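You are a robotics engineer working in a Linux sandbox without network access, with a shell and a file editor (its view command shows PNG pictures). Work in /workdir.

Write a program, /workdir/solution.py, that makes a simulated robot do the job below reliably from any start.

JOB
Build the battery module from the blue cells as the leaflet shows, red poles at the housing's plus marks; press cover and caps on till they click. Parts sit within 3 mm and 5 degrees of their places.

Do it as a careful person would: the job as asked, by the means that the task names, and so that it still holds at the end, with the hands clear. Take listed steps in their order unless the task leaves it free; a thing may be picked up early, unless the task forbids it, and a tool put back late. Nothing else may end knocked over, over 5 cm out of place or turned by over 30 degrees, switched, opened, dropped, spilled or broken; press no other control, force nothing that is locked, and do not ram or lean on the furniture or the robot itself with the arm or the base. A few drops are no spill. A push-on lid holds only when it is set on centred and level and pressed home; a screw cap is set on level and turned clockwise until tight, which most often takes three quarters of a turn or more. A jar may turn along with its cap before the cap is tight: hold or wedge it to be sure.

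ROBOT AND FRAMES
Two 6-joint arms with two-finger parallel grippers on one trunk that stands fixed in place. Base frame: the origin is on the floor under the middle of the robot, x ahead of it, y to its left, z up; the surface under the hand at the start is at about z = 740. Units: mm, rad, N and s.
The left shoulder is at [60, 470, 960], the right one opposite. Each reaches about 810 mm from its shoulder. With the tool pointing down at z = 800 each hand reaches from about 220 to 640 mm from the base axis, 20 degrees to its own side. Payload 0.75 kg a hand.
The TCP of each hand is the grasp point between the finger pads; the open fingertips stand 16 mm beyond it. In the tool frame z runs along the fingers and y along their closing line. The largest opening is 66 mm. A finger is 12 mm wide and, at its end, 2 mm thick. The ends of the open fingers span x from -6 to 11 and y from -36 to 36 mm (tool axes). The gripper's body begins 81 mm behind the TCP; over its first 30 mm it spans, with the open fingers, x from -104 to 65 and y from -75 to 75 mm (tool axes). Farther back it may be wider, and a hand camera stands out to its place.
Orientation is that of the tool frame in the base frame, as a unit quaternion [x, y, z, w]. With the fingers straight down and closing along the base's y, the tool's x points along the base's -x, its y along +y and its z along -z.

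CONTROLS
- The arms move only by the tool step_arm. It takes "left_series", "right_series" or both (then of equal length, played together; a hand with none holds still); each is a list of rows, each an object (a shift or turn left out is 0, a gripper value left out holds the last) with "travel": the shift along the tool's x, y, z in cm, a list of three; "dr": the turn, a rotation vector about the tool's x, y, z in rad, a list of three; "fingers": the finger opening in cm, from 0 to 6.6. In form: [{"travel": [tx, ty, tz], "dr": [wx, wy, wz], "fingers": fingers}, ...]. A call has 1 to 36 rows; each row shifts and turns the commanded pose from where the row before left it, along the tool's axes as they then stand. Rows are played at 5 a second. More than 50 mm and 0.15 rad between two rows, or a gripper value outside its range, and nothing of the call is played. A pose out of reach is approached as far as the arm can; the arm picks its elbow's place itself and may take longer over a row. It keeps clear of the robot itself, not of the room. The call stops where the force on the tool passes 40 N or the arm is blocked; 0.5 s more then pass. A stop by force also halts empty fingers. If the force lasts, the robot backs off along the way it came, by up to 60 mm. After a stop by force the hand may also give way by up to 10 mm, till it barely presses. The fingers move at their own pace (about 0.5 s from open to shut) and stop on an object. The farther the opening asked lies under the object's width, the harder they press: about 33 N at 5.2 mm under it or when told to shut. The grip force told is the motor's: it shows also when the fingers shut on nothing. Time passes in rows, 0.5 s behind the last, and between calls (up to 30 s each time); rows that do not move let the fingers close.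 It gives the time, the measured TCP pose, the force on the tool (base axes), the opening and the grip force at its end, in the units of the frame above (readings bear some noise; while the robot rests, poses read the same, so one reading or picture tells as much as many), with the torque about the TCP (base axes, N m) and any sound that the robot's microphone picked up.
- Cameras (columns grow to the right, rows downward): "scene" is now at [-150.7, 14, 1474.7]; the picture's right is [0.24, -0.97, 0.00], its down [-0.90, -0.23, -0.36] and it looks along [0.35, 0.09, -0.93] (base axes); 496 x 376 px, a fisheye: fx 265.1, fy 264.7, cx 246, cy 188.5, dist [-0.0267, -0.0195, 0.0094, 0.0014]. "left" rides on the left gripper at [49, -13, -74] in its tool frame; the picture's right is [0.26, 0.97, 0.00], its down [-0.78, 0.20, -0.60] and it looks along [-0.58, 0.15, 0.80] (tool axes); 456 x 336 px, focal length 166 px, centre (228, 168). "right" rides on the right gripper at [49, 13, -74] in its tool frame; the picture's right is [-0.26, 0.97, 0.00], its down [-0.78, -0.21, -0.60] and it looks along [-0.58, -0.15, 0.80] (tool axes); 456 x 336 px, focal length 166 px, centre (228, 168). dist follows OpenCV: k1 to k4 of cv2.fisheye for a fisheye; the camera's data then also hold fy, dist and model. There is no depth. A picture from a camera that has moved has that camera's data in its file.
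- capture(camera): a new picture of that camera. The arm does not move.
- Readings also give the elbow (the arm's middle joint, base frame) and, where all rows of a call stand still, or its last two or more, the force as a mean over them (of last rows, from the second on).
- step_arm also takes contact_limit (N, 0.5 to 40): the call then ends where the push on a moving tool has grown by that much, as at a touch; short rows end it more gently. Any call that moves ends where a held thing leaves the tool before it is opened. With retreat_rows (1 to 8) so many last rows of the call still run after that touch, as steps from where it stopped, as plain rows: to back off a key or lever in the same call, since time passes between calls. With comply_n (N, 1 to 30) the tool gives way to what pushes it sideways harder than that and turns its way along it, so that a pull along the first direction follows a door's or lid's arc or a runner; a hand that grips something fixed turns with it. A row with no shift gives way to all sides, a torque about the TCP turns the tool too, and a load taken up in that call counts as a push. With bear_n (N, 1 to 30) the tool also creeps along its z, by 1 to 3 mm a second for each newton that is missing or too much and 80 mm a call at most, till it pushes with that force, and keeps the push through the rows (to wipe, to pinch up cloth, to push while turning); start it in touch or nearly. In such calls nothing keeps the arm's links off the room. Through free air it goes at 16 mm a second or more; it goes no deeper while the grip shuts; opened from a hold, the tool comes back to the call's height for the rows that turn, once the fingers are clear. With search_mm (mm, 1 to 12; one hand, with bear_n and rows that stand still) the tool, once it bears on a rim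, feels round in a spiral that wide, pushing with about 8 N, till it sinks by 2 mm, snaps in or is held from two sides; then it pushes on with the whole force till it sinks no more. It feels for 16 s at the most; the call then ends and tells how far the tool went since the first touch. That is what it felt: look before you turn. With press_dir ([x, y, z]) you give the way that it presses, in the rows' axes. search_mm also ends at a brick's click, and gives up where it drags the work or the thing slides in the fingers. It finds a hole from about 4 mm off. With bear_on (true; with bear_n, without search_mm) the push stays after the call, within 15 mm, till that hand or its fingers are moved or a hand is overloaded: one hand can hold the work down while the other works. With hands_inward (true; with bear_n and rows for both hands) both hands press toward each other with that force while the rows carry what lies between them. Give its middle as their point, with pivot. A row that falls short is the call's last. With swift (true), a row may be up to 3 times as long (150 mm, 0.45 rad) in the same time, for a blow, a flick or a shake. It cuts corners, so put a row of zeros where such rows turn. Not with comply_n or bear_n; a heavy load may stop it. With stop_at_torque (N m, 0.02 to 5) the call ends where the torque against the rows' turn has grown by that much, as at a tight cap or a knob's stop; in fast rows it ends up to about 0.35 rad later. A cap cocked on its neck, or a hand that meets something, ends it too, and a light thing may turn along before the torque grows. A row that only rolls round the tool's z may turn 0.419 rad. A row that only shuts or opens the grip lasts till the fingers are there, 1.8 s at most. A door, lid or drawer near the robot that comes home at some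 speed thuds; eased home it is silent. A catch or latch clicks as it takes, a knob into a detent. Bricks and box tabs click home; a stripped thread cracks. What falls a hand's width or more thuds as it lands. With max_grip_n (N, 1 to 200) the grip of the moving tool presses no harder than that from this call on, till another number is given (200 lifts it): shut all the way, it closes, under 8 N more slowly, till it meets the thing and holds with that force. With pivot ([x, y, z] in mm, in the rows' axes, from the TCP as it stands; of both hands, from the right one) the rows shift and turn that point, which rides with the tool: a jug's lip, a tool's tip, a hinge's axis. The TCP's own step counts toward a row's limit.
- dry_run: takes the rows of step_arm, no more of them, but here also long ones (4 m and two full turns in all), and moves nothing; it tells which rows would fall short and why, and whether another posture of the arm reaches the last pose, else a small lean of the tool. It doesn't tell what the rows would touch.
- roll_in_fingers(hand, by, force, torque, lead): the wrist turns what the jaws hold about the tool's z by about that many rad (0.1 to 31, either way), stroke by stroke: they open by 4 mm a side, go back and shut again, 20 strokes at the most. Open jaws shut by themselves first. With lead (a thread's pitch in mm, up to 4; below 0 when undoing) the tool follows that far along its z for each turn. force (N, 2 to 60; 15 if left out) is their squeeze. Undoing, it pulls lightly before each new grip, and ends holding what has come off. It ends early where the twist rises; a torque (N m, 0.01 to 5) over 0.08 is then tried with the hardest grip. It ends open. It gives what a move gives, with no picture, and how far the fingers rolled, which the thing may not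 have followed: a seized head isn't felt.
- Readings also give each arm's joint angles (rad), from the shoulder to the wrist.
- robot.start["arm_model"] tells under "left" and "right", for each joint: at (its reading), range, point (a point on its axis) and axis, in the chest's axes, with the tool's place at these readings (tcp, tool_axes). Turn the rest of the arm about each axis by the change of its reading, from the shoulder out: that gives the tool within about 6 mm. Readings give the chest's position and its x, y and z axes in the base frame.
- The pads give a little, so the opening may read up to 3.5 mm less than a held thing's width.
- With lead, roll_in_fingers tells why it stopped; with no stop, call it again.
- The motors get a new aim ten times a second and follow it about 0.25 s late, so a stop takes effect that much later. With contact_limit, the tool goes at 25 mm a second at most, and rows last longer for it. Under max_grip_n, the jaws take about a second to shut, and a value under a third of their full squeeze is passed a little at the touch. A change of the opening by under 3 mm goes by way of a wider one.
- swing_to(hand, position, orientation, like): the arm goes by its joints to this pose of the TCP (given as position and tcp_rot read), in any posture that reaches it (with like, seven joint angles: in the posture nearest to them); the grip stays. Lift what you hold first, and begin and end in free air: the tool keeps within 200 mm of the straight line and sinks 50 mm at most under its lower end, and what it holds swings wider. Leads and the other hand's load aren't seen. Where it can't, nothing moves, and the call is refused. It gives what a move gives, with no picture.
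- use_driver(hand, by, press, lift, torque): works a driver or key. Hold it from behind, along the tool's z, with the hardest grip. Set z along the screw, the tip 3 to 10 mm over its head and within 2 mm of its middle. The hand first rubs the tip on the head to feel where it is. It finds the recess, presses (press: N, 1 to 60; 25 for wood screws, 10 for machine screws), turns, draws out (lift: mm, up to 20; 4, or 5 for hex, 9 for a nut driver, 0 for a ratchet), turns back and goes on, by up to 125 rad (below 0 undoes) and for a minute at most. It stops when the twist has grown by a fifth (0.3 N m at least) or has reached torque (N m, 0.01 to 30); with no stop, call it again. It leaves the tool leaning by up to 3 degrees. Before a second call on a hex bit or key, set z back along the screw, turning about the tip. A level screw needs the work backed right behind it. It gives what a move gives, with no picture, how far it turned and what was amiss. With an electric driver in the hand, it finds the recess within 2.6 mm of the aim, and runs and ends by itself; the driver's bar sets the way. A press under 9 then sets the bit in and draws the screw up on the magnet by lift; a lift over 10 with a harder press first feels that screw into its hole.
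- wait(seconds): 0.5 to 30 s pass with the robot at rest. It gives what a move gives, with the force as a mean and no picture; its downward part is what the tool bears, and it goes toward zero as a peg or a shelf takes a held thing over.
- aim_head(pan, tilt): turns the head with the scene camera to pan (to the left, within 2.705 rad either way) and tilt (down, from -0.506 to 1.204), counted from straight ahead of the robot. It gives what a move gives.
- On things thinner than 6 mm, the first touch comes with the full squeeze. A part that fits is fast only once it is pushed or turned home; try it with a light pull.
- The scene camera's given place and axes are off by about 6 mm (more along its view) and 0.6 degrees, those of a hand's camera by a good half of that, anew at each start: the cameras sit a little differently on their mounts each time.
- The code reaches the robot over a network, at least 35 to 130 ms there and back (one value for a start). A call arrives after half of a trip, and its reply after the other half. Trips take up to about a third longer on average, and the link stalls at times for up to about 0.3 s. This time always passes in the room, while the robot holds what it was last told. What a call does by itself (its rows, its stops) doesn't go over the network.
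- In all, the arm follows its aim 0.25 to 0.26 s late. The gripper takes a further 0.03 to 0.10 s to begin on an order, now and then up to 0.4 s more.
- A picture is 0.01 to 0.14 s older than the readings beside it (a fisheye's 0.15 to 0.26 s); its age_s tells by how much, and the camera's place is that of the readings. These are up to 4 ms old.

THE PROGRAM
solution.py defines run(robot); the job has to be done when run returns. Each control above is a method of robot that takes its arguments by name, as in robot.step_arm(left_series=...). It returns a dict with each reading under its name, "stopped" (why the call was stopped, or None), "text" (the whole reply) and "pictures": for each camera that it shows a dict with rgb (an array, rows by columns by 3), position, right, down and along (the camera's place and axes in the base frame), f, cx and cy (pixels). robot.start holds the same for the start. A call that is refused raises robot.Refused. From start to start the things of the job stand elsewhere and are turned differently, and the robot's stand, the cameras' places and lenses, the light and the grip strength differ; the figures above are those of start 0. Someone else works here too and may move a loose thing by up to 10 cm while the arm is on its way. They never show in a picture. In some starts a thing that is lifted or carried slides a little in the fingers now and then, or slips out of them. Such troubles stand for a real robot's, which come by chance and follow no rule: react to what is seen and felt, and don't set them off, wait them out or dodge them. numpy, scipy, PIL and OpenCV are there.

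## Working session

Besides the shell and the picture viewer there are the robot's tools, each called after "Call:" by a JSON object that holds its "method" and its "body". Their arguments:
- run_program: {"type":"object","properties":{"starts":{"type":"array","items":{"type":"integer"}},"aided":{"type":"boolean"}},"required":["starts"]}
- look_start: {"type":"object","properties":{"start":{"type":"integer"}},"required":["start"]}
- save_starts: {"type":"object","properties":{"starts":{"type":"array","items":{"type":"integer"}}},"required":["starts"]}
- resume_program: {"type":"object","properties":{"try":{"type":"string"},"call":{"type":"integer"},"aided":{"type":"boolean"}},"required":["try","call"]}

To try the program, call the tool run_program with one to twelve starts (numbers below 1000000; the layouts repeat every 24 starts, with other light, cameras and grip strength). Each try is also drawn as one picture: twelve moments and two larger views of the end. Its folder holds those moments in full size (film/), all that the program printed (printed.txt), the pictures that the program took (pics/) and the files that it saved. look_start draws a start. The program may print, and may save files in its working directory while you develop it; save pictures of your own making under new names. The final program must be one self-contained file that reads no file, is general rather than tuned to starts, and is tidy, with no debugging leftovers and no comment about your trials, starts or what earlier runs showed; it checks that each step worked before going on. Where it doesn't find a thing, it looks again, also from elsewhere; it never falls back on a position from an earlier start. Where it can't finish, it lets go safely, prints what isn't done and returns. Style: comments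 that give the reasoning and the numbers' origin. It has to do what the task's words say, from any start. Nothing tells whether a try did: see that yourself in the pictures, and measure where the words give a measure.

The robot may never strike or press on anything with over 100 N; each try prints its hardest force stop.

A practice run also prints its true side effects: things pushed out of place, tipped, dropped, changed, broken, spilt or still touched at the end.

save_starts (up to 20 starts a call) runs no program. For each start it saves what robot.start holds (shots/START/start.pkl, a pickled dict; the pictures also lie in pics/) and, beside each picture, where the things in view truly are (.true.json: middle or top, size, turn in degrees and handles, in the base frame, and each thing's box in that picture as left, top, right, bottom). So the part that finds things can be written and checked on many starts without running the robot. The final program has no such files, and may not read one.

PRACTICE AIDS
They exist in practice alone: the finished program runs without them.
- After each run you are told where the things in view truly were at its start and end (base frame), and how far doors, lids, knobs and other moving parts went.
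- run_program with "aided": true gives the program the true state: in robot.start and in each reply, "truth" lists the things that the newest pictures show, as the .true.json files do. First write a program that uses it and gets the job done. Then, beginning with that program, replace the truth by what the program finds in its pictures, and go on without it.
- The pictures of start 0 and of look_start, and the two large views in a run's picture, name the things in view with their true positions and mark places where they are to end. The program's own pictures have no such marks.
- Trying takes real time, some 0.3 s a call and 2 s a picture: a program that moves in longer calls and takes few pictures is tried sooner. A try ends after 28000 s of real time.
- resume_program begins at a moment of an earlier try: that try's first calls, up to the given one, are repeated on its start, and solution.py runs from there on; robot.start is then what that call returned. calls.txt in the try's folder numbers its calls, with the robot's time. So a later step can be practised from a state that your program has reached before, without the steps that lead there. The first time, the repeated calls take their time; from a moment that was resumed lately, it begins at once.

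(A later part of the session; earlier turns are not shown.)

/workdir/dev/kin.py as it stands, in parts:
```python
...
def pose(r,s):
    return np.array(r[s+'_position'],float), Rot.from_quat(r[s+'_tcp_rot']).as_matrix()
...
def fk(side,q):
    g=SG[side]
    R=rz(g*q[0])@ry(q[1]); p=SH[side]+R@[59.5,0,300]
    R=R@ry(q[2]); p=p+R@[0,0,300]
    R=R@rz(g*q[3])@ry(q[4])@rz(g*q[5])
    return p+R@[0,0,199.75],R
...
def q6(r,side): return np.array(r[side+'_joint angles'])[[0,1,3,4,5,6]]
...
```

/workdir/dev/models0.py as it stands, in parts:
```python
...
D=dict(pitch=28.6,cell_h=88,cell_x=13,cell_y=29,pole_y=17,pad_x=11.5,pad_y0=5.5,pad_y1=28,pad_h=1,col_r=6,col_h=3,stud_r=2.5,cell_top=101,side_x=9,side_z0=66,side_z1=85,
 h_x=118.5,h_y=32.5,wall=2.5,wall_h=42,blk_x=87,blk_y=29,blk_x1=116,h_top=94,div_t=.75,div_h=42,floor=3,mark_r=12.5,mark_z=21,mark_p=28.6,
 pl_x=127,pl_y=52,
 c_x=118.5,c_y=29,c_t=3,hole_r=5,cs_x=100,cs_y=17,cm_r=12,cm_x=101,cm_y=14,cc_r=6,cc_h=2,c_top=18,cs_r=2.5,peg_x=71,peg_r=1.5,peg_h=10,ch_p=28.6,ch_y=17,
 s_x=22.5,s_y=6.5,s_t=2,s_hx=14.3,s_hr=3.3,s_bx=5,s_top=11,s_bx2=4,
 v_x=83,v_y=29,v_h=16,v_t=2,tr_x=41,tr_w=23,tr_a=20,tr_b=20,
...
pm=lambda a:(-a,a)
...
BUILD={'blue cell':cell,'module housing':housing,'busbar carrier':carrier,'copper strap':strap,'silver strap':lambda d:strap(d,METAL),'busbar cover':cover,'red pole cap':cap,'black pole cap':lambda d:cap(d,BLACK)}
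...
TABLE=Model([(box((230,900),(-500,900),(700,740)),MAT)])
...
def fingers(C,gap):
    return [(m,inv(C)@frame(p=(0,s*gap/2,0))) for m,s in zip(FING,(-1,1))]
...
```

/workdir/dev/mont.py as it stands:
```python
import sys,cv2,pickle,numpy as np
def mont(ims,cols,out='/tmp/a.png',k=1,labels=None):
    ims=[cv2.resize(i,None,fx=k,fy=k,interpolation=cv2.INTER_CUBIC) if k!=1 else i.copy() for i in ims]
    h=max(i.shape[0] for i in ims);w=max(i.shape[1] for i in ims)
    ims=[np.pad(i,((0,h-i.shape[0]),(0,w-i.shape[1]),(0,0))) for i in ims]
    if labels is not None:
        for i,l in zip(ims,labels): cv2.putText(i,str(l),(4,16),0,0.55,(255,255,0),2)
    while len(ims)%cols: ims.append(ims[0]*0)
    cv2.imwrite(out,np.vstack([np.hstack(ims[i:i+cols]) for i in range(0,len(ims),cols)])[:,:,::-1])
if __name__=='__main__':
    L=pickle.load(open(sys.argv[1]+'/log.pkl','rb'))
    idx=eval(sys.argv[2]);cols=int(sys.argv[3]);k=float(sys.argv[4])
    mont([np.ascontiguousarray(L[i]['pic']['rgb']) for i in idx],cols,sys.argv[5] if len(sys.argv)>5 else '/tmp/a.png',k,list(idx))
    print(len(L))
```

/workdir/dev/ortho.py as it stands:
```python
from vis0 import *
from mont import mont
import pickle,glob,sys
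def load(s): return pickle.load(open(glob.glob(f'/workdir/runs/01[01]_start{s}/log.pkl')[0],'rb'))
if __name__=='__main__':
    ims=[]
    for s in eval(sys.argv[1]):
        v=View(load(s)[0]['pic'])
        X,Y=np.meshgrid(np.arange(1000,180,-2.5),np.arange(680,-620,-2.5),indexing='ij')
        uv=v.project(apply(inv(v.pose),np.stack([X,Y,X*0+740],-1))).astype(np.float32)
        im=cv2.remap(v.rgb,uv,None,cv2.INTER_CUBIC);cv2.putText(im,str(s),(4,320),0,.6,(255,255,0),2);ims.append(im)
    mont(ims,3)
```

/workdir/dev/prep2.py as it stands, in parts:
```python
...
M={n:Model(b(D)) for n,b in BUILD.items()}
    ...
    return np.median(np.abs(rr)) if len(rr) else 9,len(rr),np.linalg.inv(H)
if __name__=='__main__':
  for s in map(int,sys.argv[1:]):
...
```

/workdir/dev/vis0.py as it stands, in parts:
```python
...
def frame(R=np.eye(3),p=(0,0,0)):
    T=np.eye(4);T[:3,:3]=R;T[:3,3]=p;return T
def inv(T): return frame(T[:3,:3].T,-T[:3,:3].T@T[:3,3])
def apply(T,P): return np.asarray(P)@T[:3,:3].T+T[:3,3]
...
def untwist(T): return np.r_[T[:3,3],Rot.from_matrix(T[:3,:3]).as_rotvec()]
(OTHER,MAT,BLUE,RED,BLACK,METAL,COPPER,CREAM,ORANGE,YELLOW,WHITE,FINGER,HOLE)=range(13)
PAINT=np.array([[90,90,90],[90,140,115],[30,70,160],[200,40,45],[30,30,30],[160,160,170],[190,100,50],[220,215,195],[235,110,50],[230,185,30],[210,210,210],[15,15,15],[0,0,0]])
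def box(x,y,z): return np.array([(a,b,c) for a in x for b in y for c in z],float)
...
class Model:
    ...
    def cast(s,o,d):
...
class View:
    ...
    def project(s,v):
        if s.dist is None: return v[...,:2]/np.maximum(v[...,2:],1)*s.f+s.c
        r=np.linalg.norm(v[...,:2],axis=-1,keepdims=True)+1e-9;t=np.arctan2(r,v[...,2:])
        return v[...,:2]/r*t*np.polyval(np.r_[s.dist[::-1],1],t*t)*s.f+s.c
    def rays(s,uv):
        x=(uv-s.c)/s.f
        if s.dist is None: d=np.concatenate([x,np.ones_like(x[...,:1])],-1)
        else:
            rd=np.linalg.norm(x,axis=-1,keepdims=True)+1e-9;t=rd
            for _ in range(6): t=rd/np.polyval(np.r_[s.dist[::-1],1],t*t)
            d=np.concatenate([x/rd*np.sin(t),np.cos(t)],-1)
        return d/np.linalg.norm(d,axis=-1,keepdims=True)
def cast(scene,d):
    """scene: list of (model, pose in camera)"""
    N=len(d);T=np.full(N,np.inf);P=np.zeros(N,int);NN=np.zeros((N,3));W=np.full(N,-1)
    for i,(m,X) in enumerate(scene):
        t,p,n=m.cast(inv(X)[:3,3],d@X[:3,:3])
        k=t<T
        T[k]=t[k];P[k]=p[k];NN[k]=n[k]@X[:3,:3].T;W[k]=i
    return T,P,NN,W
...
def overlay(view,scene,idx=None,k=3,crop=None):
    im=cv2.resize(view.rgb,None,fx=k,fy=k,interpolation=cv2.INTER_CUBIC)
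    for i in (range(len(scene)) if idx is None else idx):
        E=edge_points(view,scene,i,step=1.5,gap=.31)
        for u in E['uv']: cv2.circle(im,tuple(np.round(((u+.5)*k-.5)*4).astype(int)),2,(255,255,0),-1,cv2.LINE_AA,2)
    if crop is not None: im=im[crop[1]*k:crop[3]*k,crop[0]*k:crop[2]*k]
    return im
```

```bash
cd /workdir/dev; cat > col2.py <<'EOF'
from prep2 import *
from ortho import load
for side,g in(('left',1),('right',-1)):
    C0=frame(Rot.from_euler('ZYZ',[g*165.165,36.63,-90],degrees=True).as_matrix(),[48.6,-g*12.85,-74])
    for L in (load(48),pickle.load(open('../runs/007_start4/log.pkl','rb'))):
      for l in [l for l in L if l['cam']==side][-9:]:
        p,R=pose(l['r'],side);T=View(l['pic']).read@inv(C0);pf,Rf=fk(side,q6(l['r'],side))
        print(side,T[:3,3]-p,np.degrees(Rot.from_matrix(T[:3,:3]@R.T).as_rotvec()),'| fk',pf-p,l['pic']['age_s'])
EOF
python3 col2.py
```

```text
left [-0.3   0.64 -0.28] [-0.   -0.05 -0.06] | fk [-0.41  0.53  0.21] 0.109
left [-0.57  0.49 -0.46] [-0.09 -0.11 -0.1 ] | fk [-0.04  0.42  0.27] 0.129
left [-0.61  0.67 -0.33] [ 0.01 -0.02  0.03] | fk [-0.01 -0.41  0.24] 0.128
left [-0.29  0.74 -0.32] [ 0.   -0.02 -0.09] | fk [-0.21 -0.11  0.35] 0.127
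left [-0.18  0.83 -0.52] [ 0.01 -0.1  -0.03] | fk [0.16 0.33 0.21] 0.126
left [-0.2   0.8  -0.45] [-0.09 -0.04 -0.02] | fk [0.07 0.21 0.23] 0.122
left [-0.23  0.4  -0.59] [-0.04 -0.08 -0.02] | fk [-0.37 -0.13 -0.07] 0.128
left [-0.11  0.99 -0.63] [ 0.04 -0.   -0.02] | fk [ 0.03 -0.27  0.27] 0.116
left [ 0.05  0.85 -0.25] [ 0.   -0.06 -0.14] | fk [0.32 0.09 0.25] 0.122
left [-0.23 -1.05 -0.83] [ 0.02  0.01 -0.02] | fk [ 0.15  0.25 -0.61] 0.136
left [-0.13 -1.11 -0.58] [ 0.01 -0.07 -0.02] | fk [-0.2   0.27 -0.56] 0.123
left [-0.19 -0.94 -0.87] [ 0.04 -0.05  0.07] | fk [-0.1   0.01 -0.29] 0.133
left [-0.34 -1.05 -0.77] [-0.01 -0.03  0.05] | fk [-0.11 -0.31  0.43] 0.123
left [-0.34 -1.11 -0.84] [ 0.02 -0.03 -0.04] | fk [-0.22 -0.59 -0.36] 0.136
left [-0.21 -1.29 -0.62] [-0.09 -0.02  0.03] | fk [ 0.41  0.02 -0.29] 0.135
left [-0.13 -1.09 -0.64] [-0.07 -0.   -0.02] | fk [-0.28  0.05 -0.34] 0.121
left [-0.22 -1.08 -0.66] [-0.07  0.02  0.01] | fk [-0.57 -0.2   0.18] 0.125
left [-0.31 -1.1  -0.66] [-0.07  0.02 -0.01] | fk [-0.47 -0.2   0.08] 0.138
right [ 0.55 -0.52  0.19] [-0.1  -0.04 -0.07] | fk [-0.17 -0.25 -0.58] 0.097
right [ 0.43 -0.36 -0.1 ] [-0.   -0.08  0.04] | fk [ 0.19 -0.66 -0.16] 0.107
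right [0.65 0.02 0.21] [-0.02 -0.12  0.  ] | fk [ 0.16  0.21 -0.4 ] 0.107
right [ 0.1  -0.3  -0.06] [-0.01 -0.01 -0.01] | fk [ 0.2  -0.32 -0.52] 0.105
right [ 0.56 -0.3  -0.14] [ 0.07 -0.07 -0.01] | fk [ 0.21 -0.83 -0.23] 0.115
right [ 0.63 -0.25  0.04] [-0.04 -0.14  0.06] | fk [0.33 0.11 0.93] 0.111
right [ 0.21 -0.26  0.17] [-0.04 -0.12 -0.  ] | fk [-0.16 -0.35 -0.78] 0.116
right [ 0.27 -0.47  0.  ] [-0.12 -0.03 -0.02] | fk [-0.21  0.46  0.14] 0.115
right [ 0.31 -0.12  0.03] [-0.04 -0.08 -0.05] | fk [-0.49  0.15 -0.29] 0.101
right [-0.47  0.1  -0.09] [-0.02 -0.03  0.02] | fk [-0.74 -0.23 -0.57] 0.129
right [-0.12  0.6   0.13] [-0.    0.02 -0.04] | fk [ 0.06  0.08 -0.32] 0.139
right [-0.27  0.53 -0.01] [-0.03 -0.02 -0.02] | fk [-0.37  0.05 -0.36] 0.128
right [0.03 0.52 0.08] [-0.   -0.01  0.07] | fk [-0.33 -0.16 -0.36] 0.14
right [-0.23  0.46  0.3 ] [ 0.03 -0.05  0.01] | fk [ 0.03 -0.29  0.21] 0.12
right [-0.3   0.39  0.31] [-0.06 -0.13  0.02] | fk [-0.4  -0.14 -0.25] 0.11
right [-0.28  0.51  0.53] [ 0.07 -0.03 -0.02] | fk [ 0.14  0.19 -0.19] 0.13
right [-0.26  0.44  0.61] [ 0.09 -0.04 -0.03] | fk [ 0.15 -0.24 -0.19] 0.133
right [-0.4   0.67  0.57] [-0.05 -0.04 -0.04] | fk [-0.25 -0.14 -0.19] 0.113
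```

```bash
cd /workdir/dev; cat > col3.py <<'EOF'
from prep2 import *
from mont import mont
out={}
for s in(4,1,5,8,14,29):
  S=pickle.load(open(f'p2_{s}.pkl','rb'))
  for p in S['pics']:
    if p['res']>.45 or p['n']<250: continue
    v=View(p['pic']);v.pose=p['pose']
    sc=[(M[t['name']],inv(v.pose)@t['T']) for t in S['things']]+[(TABLE,inv(v.pose))]+fingers(p['C'],p['gap']-6)+fingers(p['C'],p['gap']+6)
    uv=np.stack(np.meshgrid(np.arange(1,v.w,2),np.arange(1,v.h,2)),-1).reshape(-1,2)
    T,P,N,W=cast(sc,v.rays(uv.astype(float)));c=v.rgb[uv[:,1],uv[:,0]].astype(float)
    lab=(W*16+P).reshape(v.h//2,-1).astype(np.float32);k=np.ones((3,3));inner=(cv2.dilate(lab,k)==cv2.erode(lab,k)).ravel()
    inner|=np.isin(P,(COPPER,METAL))&(cv2.dilate(lab,k[:2,:2])==cv2.erode(lab,k[:2,:2])).ravel()&(T<220)
    for i,t in enumerate(S['things']):
        if t['tilt']: continue
        for pc in np.unique(P[W==i]): out.setdefault((s,p['side']),{}).setdefault((t['name'],pc),[]).append(c[(W==i)&(P==pc)&inner&(T<350)])
    m=(P==MAT)&(c[:,1]>c[:,0]*1.12)&(c[:,1]>c[:,2]*1.0)&(c[:,1]>50)&(T<350)
    out[s,p['side']].setdefault(('mat',MAT),[]).append(c[m][::5])
out={k:{a:np.vstack(b) for a,b in d.items()} for k,d in out.items()}
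pickle.dump(out,open('colours.pkl','wb'))
EOF
python3 col3.py; cat > col4.py <<'EOF'
from vis0 import *
import pickle
from mont import mont
out=pickle.load(open('colours.pkl','rb'))
keys=sorted({k for d in out.values() for k in d});nm='OTHER,MAT,BLUE,RED,BLACK,METAL,COPPER,CREAM,ORANGE,YELLOW,WHITE,FINGER'.split(',')
for k,d in out.items(): print(k,np.median(d['mat',MAT],0))
ims=[]
for key in keys:
    F=[]
    for k,d in out.items():
        if key in d and len(d[key])>10:
            ref=np.median(np.log(d['mat',MAT]+10),0);c=d[key][np.random.permutation(len(d[key]))[:1500]];F.append(np.c_[np.log(c+10)-ref,c])
    if not F: continue
    F=np.vstack(F);a=F[:,0]-F[:,1]-.4;b=F[:,2]-F[:,1]-.14;L=F[:,:3].mean(1)
    im=np.full((200,400,3),255,np.uint8)
    for o in(0,200): cv2.line(im,(o+70,0),(o+70,200),(200,)*3);cv2.line(im,(o,100),(o+200,100),(200,)*3)
    for x,y in((70+a*70,100-b*70),(270+a*70,100-L*60)): im[y.astype(int).clip(0,199),x.astype(int).clip(0,399)]=F[:,3:]*.85
    cv2.putText(im,key[0]+' '+nm[key[1]],(3,12),0,.45,(0,0,0));ims.append(im)
mont(ims,4)
EOF
python3 col4.py
```

```text
(4, 'left') [ 85. 145. 144.]
(4, 'right') [ 94. 137. 127.]
(1, 'left') [113. 157. 134.]
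(1, 'right') [ 95. 131. 110.]
(5, 'left') [101. 137. 121.]
(5, 'right') [ 90. 129. 111.]
(8, 'left') [121. 159. 139.]
(8, 'right') [104. 143. 126.]
(14, 'left') [ 99. 143. 128.]
(14, 'right') [110. 156. 138.]
(29, 'left') [119. 173. 162.]
(29, 'right') [103. 150. 136.]
```

View /tmp/a.png

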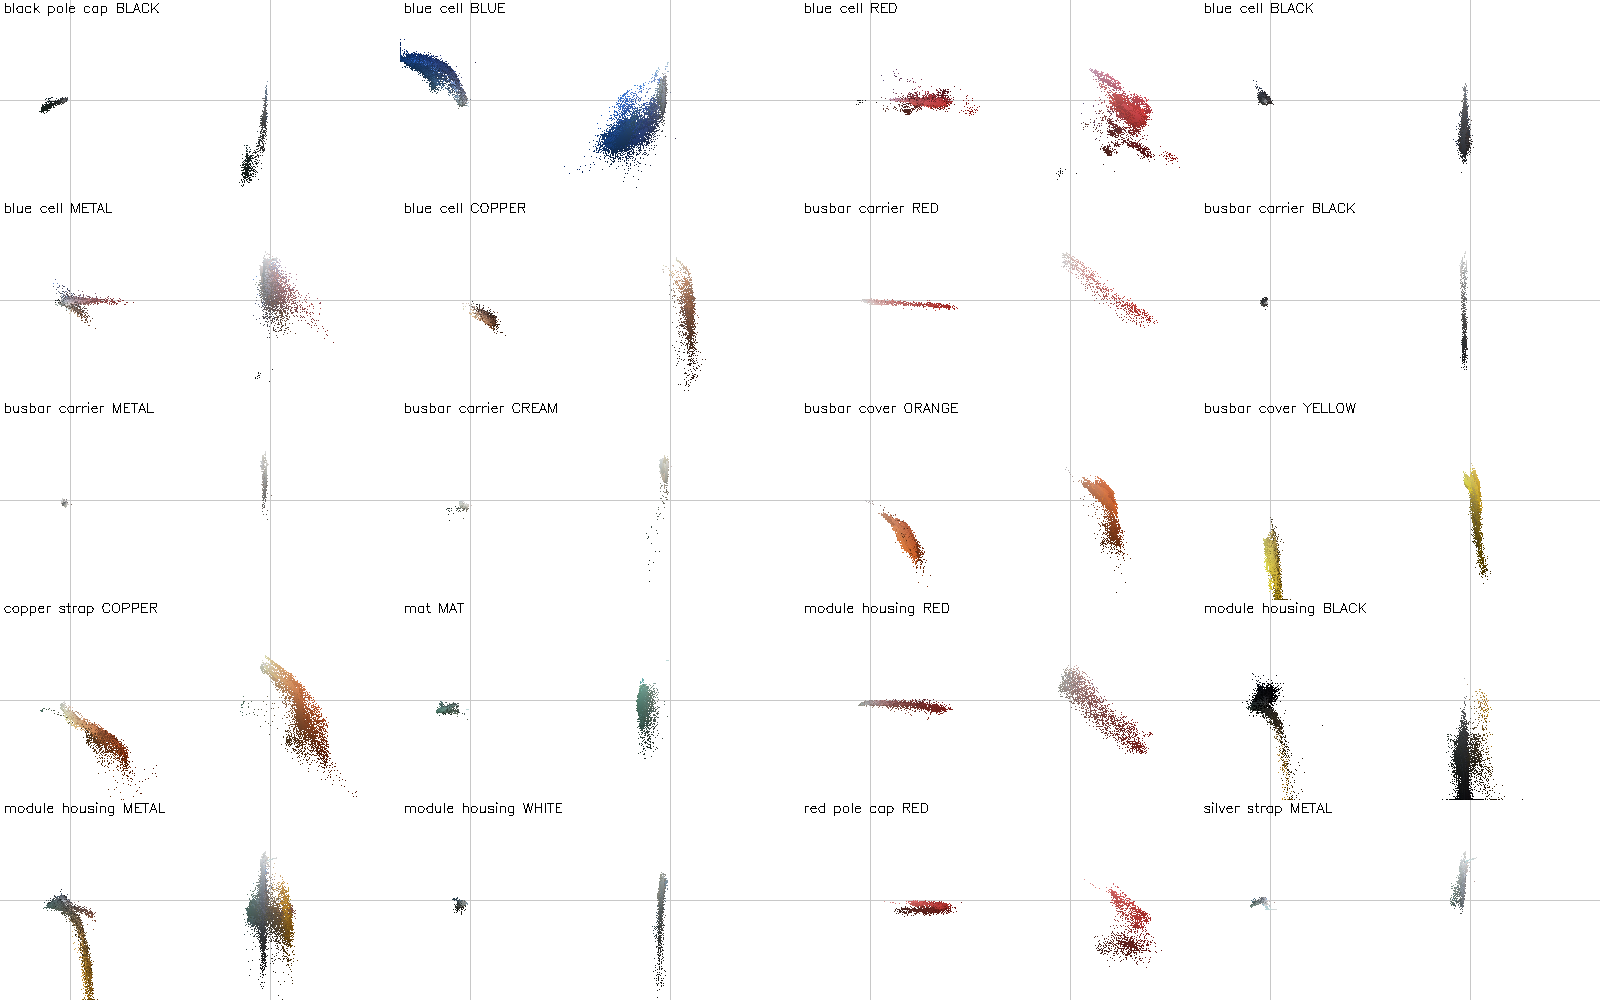

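```bash
cd /workdir/dev; cat > rect.py <<'EOF'
from prep2 import *
from mont import mont
def rect(p,T,xr,yr,k=2.5):
    v=View(p['pic']);X,Y=np.meshgrid(np.arange(xr[0],xr[1],1/k),np.arange(yr[1],yr[0],-1/k))
    P=apply(inv(p['pose'])@T,np.stack([X,Y,X*0],-1));uv=v.project(P).astype(np.float32)
    im=cv2.remap(v.rgb,uv,None,cv2.INTER_CUBIC)
    ins=((uv>0)&(uv<[455,200])).all(-1)&(P[...,2]>0)
    for x in range(int(np.ceil(xr[0]/20))*20,xr[1],20): cv2.line(im,(int((x-xr[0])*k),0),(int((x-xr[0])*k),6),(255,255,0));cv2.putText(im,str(x),(int((x-xr[0])*k)-8,16),0,.3,(255,255,0))
    for y in range(int(np.ceil(yr[0]/20))*20,yr[1],20): cv2.line(im,(0,int((yr[1]-y)*k)),(6,int((yr[1]-y)*k)),(255,255,0));cv2.putText(im,str(y),(8,int((yr[1]-y)*k)+3),0,.3,(255,255,0))
    return im,ins.mean()/np.linalg.norm(P,axis=-1).mean()**.7
if __name__=='__main__':
    ims=[]
    for nm,z,xr,yr in(('tray',0,(-440,-170),(-150,120)),('rack',6,(170,440),(-40,230)),('clamp',10,(-170,100),(-135,135))):
        c=[]
        for s in(4,8,14):
            S=pickle.load(open(f'p2_{s}.pkl','rb'));H=[t for t in S['things'] if 'hous' in t['name']][0]['T']
            c+=[rect(p,H@frame(p=(0,0,z)),xr,yr,2) for p in S['pics'] if p['res']<.4 and p['n']>300]
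        c.sort(key=lambda a:-a[1]);ims+=[c[i][0] for i in(0,4,8)]
    mont(ims,3)
EOF
python3 rect.py
```

```text
(no output)
```

View /tmp/a.png

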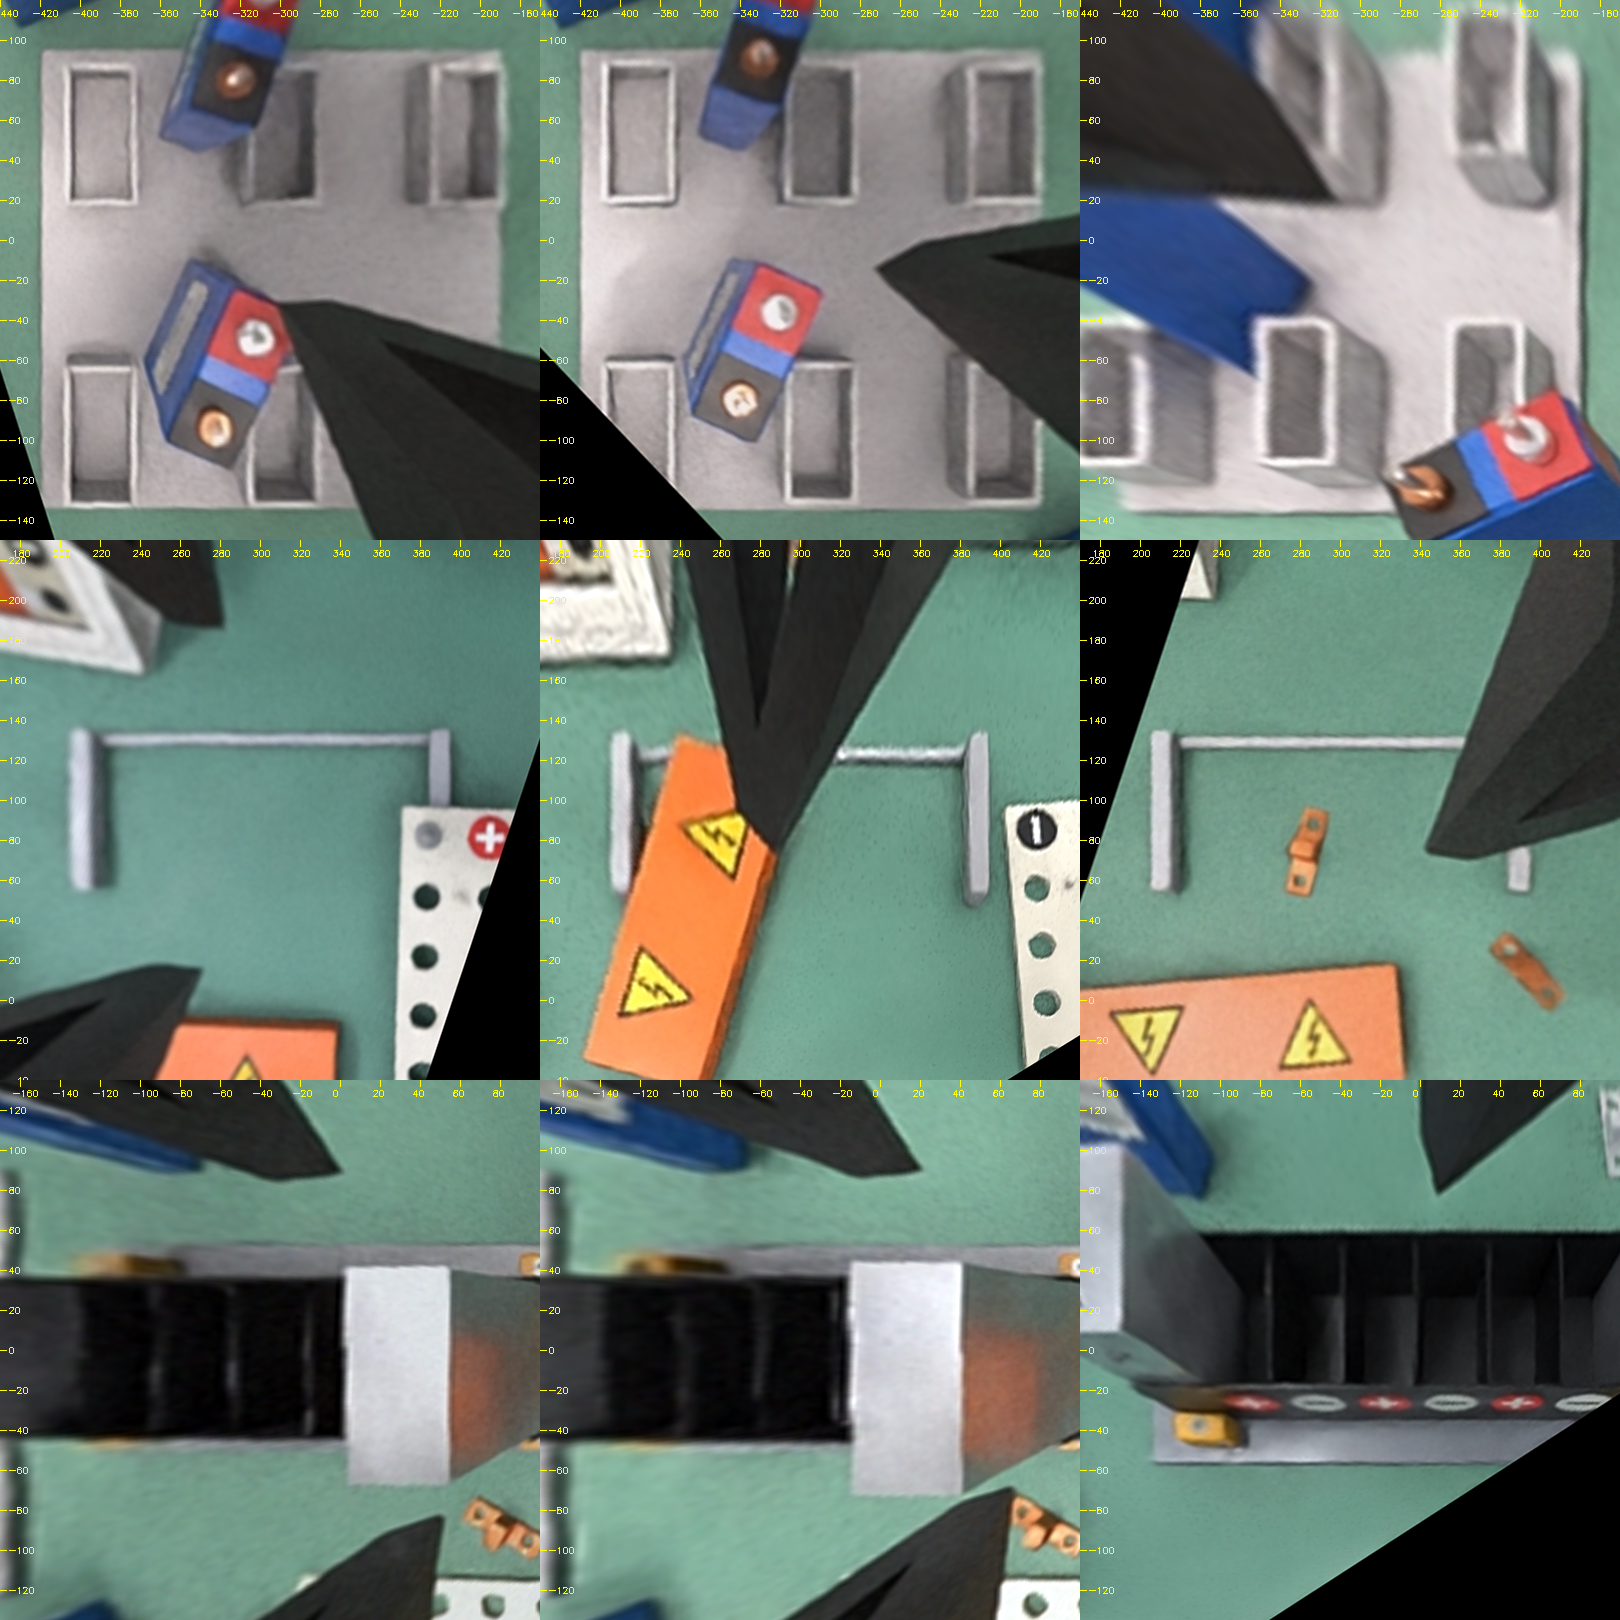

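```bash
cd /workdir/dev; cat > fit2.py <<'EOF'
import pickle,sys
from prep2 import *
import models0
from mont import mont
D.update(t_x=115,t_y=113.5,t_h=6,pk_x=85,pk_y=70,pk_ox=17.5,pk_oy=33.5,pk_w=2.5,pk_h=26,
 r_x=90,r_w=5,r_y0=-38,r_y1=42,r_h=12,rb_y0=34,rb_y1=40,rb_h=4,
 cl_x0=96,cl_x1=126,cl_y0=32,cl_y1=46,cl_h=12,ce_x0=118,ce_x1=130,ce_y=26,ce_h=14,
 lb_y=22,lb_z0=18,lb_z1=66,l_x=215,l_y=100,l_h=290,l_y2=200)
c0,h0=models0.cell,models0.housing
def cell(d): return c0(d)+[(box((5,d['cell_x']+.1),pm(d['lb_y']),(d['lb_z0'],d['lb_z1'])),METAL)]
def housing(d):
    S=h0(d)
    for s in(-1,1):
        S.append((box((s*d['ce_x0'],s*d['ce_x1']),pm(d['ce_y']),(0,d['ce_h'])),YELLOW))
        for t in(-1,1): S.append((box((s*d['cl_x0'],s*d['cl_x1']),(t*d['cl_y0'],t*d['cl_y1']),(0,d['cl_h'])),YELLOW))
    return S
def tray(d):
    S=[(box(pm(d['t_x']),pm(d['t_y']),(0,d['t_h'])),METAL)];a,b,w,z=d['pk_ox'],d['pk_oy'],d['pk_w'],(1,d['pk_h'])
    for x in(-d['pk_x'],0,d['pk_x']):
        for y in pm(d['pk_y']):
            for s in(-1,1): S+=[(box((x+s*a,x+s*(a-w)),(y-b,y+b),z),METAL),(box((x-a,x+a),(y+s*b,y+s*(b-w)),z),METAL)]
    return S
def rack(d): return [(box((s*d['r_x']-d['r_w'],s*d['r_x']+d['r_w']),(d['r_y0'],d['r_y1']),(0,d['r_h'])),METAL) for s in(-1,1)]+[(box(pm(d['r_x']),(d['rb_y0'],d['rb_y1']),(0,d['rb_h'])),METAL)]
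def leaflet(d): return [(np.array([(x,y,z) for x in pm(d['l_x']) for y,z in((0,0),(d['l_y'],d['l_h']),(d['l_y2'],0))]),WHITE)]
BUILD.update({'blue cell':cell,'module housing':housing,'tray':tray,'rack':rack,'leaflet':leaflet})
if __name__=='__main__':
    d=[]
    for s,lf in((4,(30,150,-8)),(14,(35,180,1))):
        S=pickle.load(open(f'p2_{s}.pkl','rb'));H=[t for t in S['things'] if 'hous' in t['name']][0]['T']
        th=[t for t in S['things'] if not t['tilt']]
        th+=[dict(name='tray',T=H@frame(p=(-305,-20,-6))),dict(name='rack',T=H@frame(p=(300,92,-6))),dict(name='leaflet',T=H@frame(Rot.from_euler('z',lf[2],degrees=True).as_matrix(),(lf[0],lf[1]+40,-6)))]
        for t in th: t['T0']=t['T'].copy()
        ps=[]
        for p in S['pics']:
            if p['res']<.45 and p['n']>250 and (not ps or np.linalg.norm(p['pose'][:3,3]-ps[-1]['pose'][:3,3])>40):
                p['v']=View(p['pic']);p['v'].pose=p['pose'];ps.append(p)
        d.append(dict(things=th,pics=ps));print(len(ps))
    pickle.dump((d,D),open('f2.pkl','wb'))
    M={n:Model(b(D)) for n,b in BUILD.items()};ims=[]
    for S in d:
      for p in S['pics'][::3][:6]:
        v=p['v'];sc=[(M[t['name']],inv(v.pose)@t['T']) for t in S['things']]+[(TABLE,inv(v.pose))]+fingers(p['C'],p['gap'])
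        ims.append(overlay(v,sc,range(len(sc)-3),k=2))
    mont(ims,3,k=.62)
EOF
python3 fit2.py
```

```text
24
25
```

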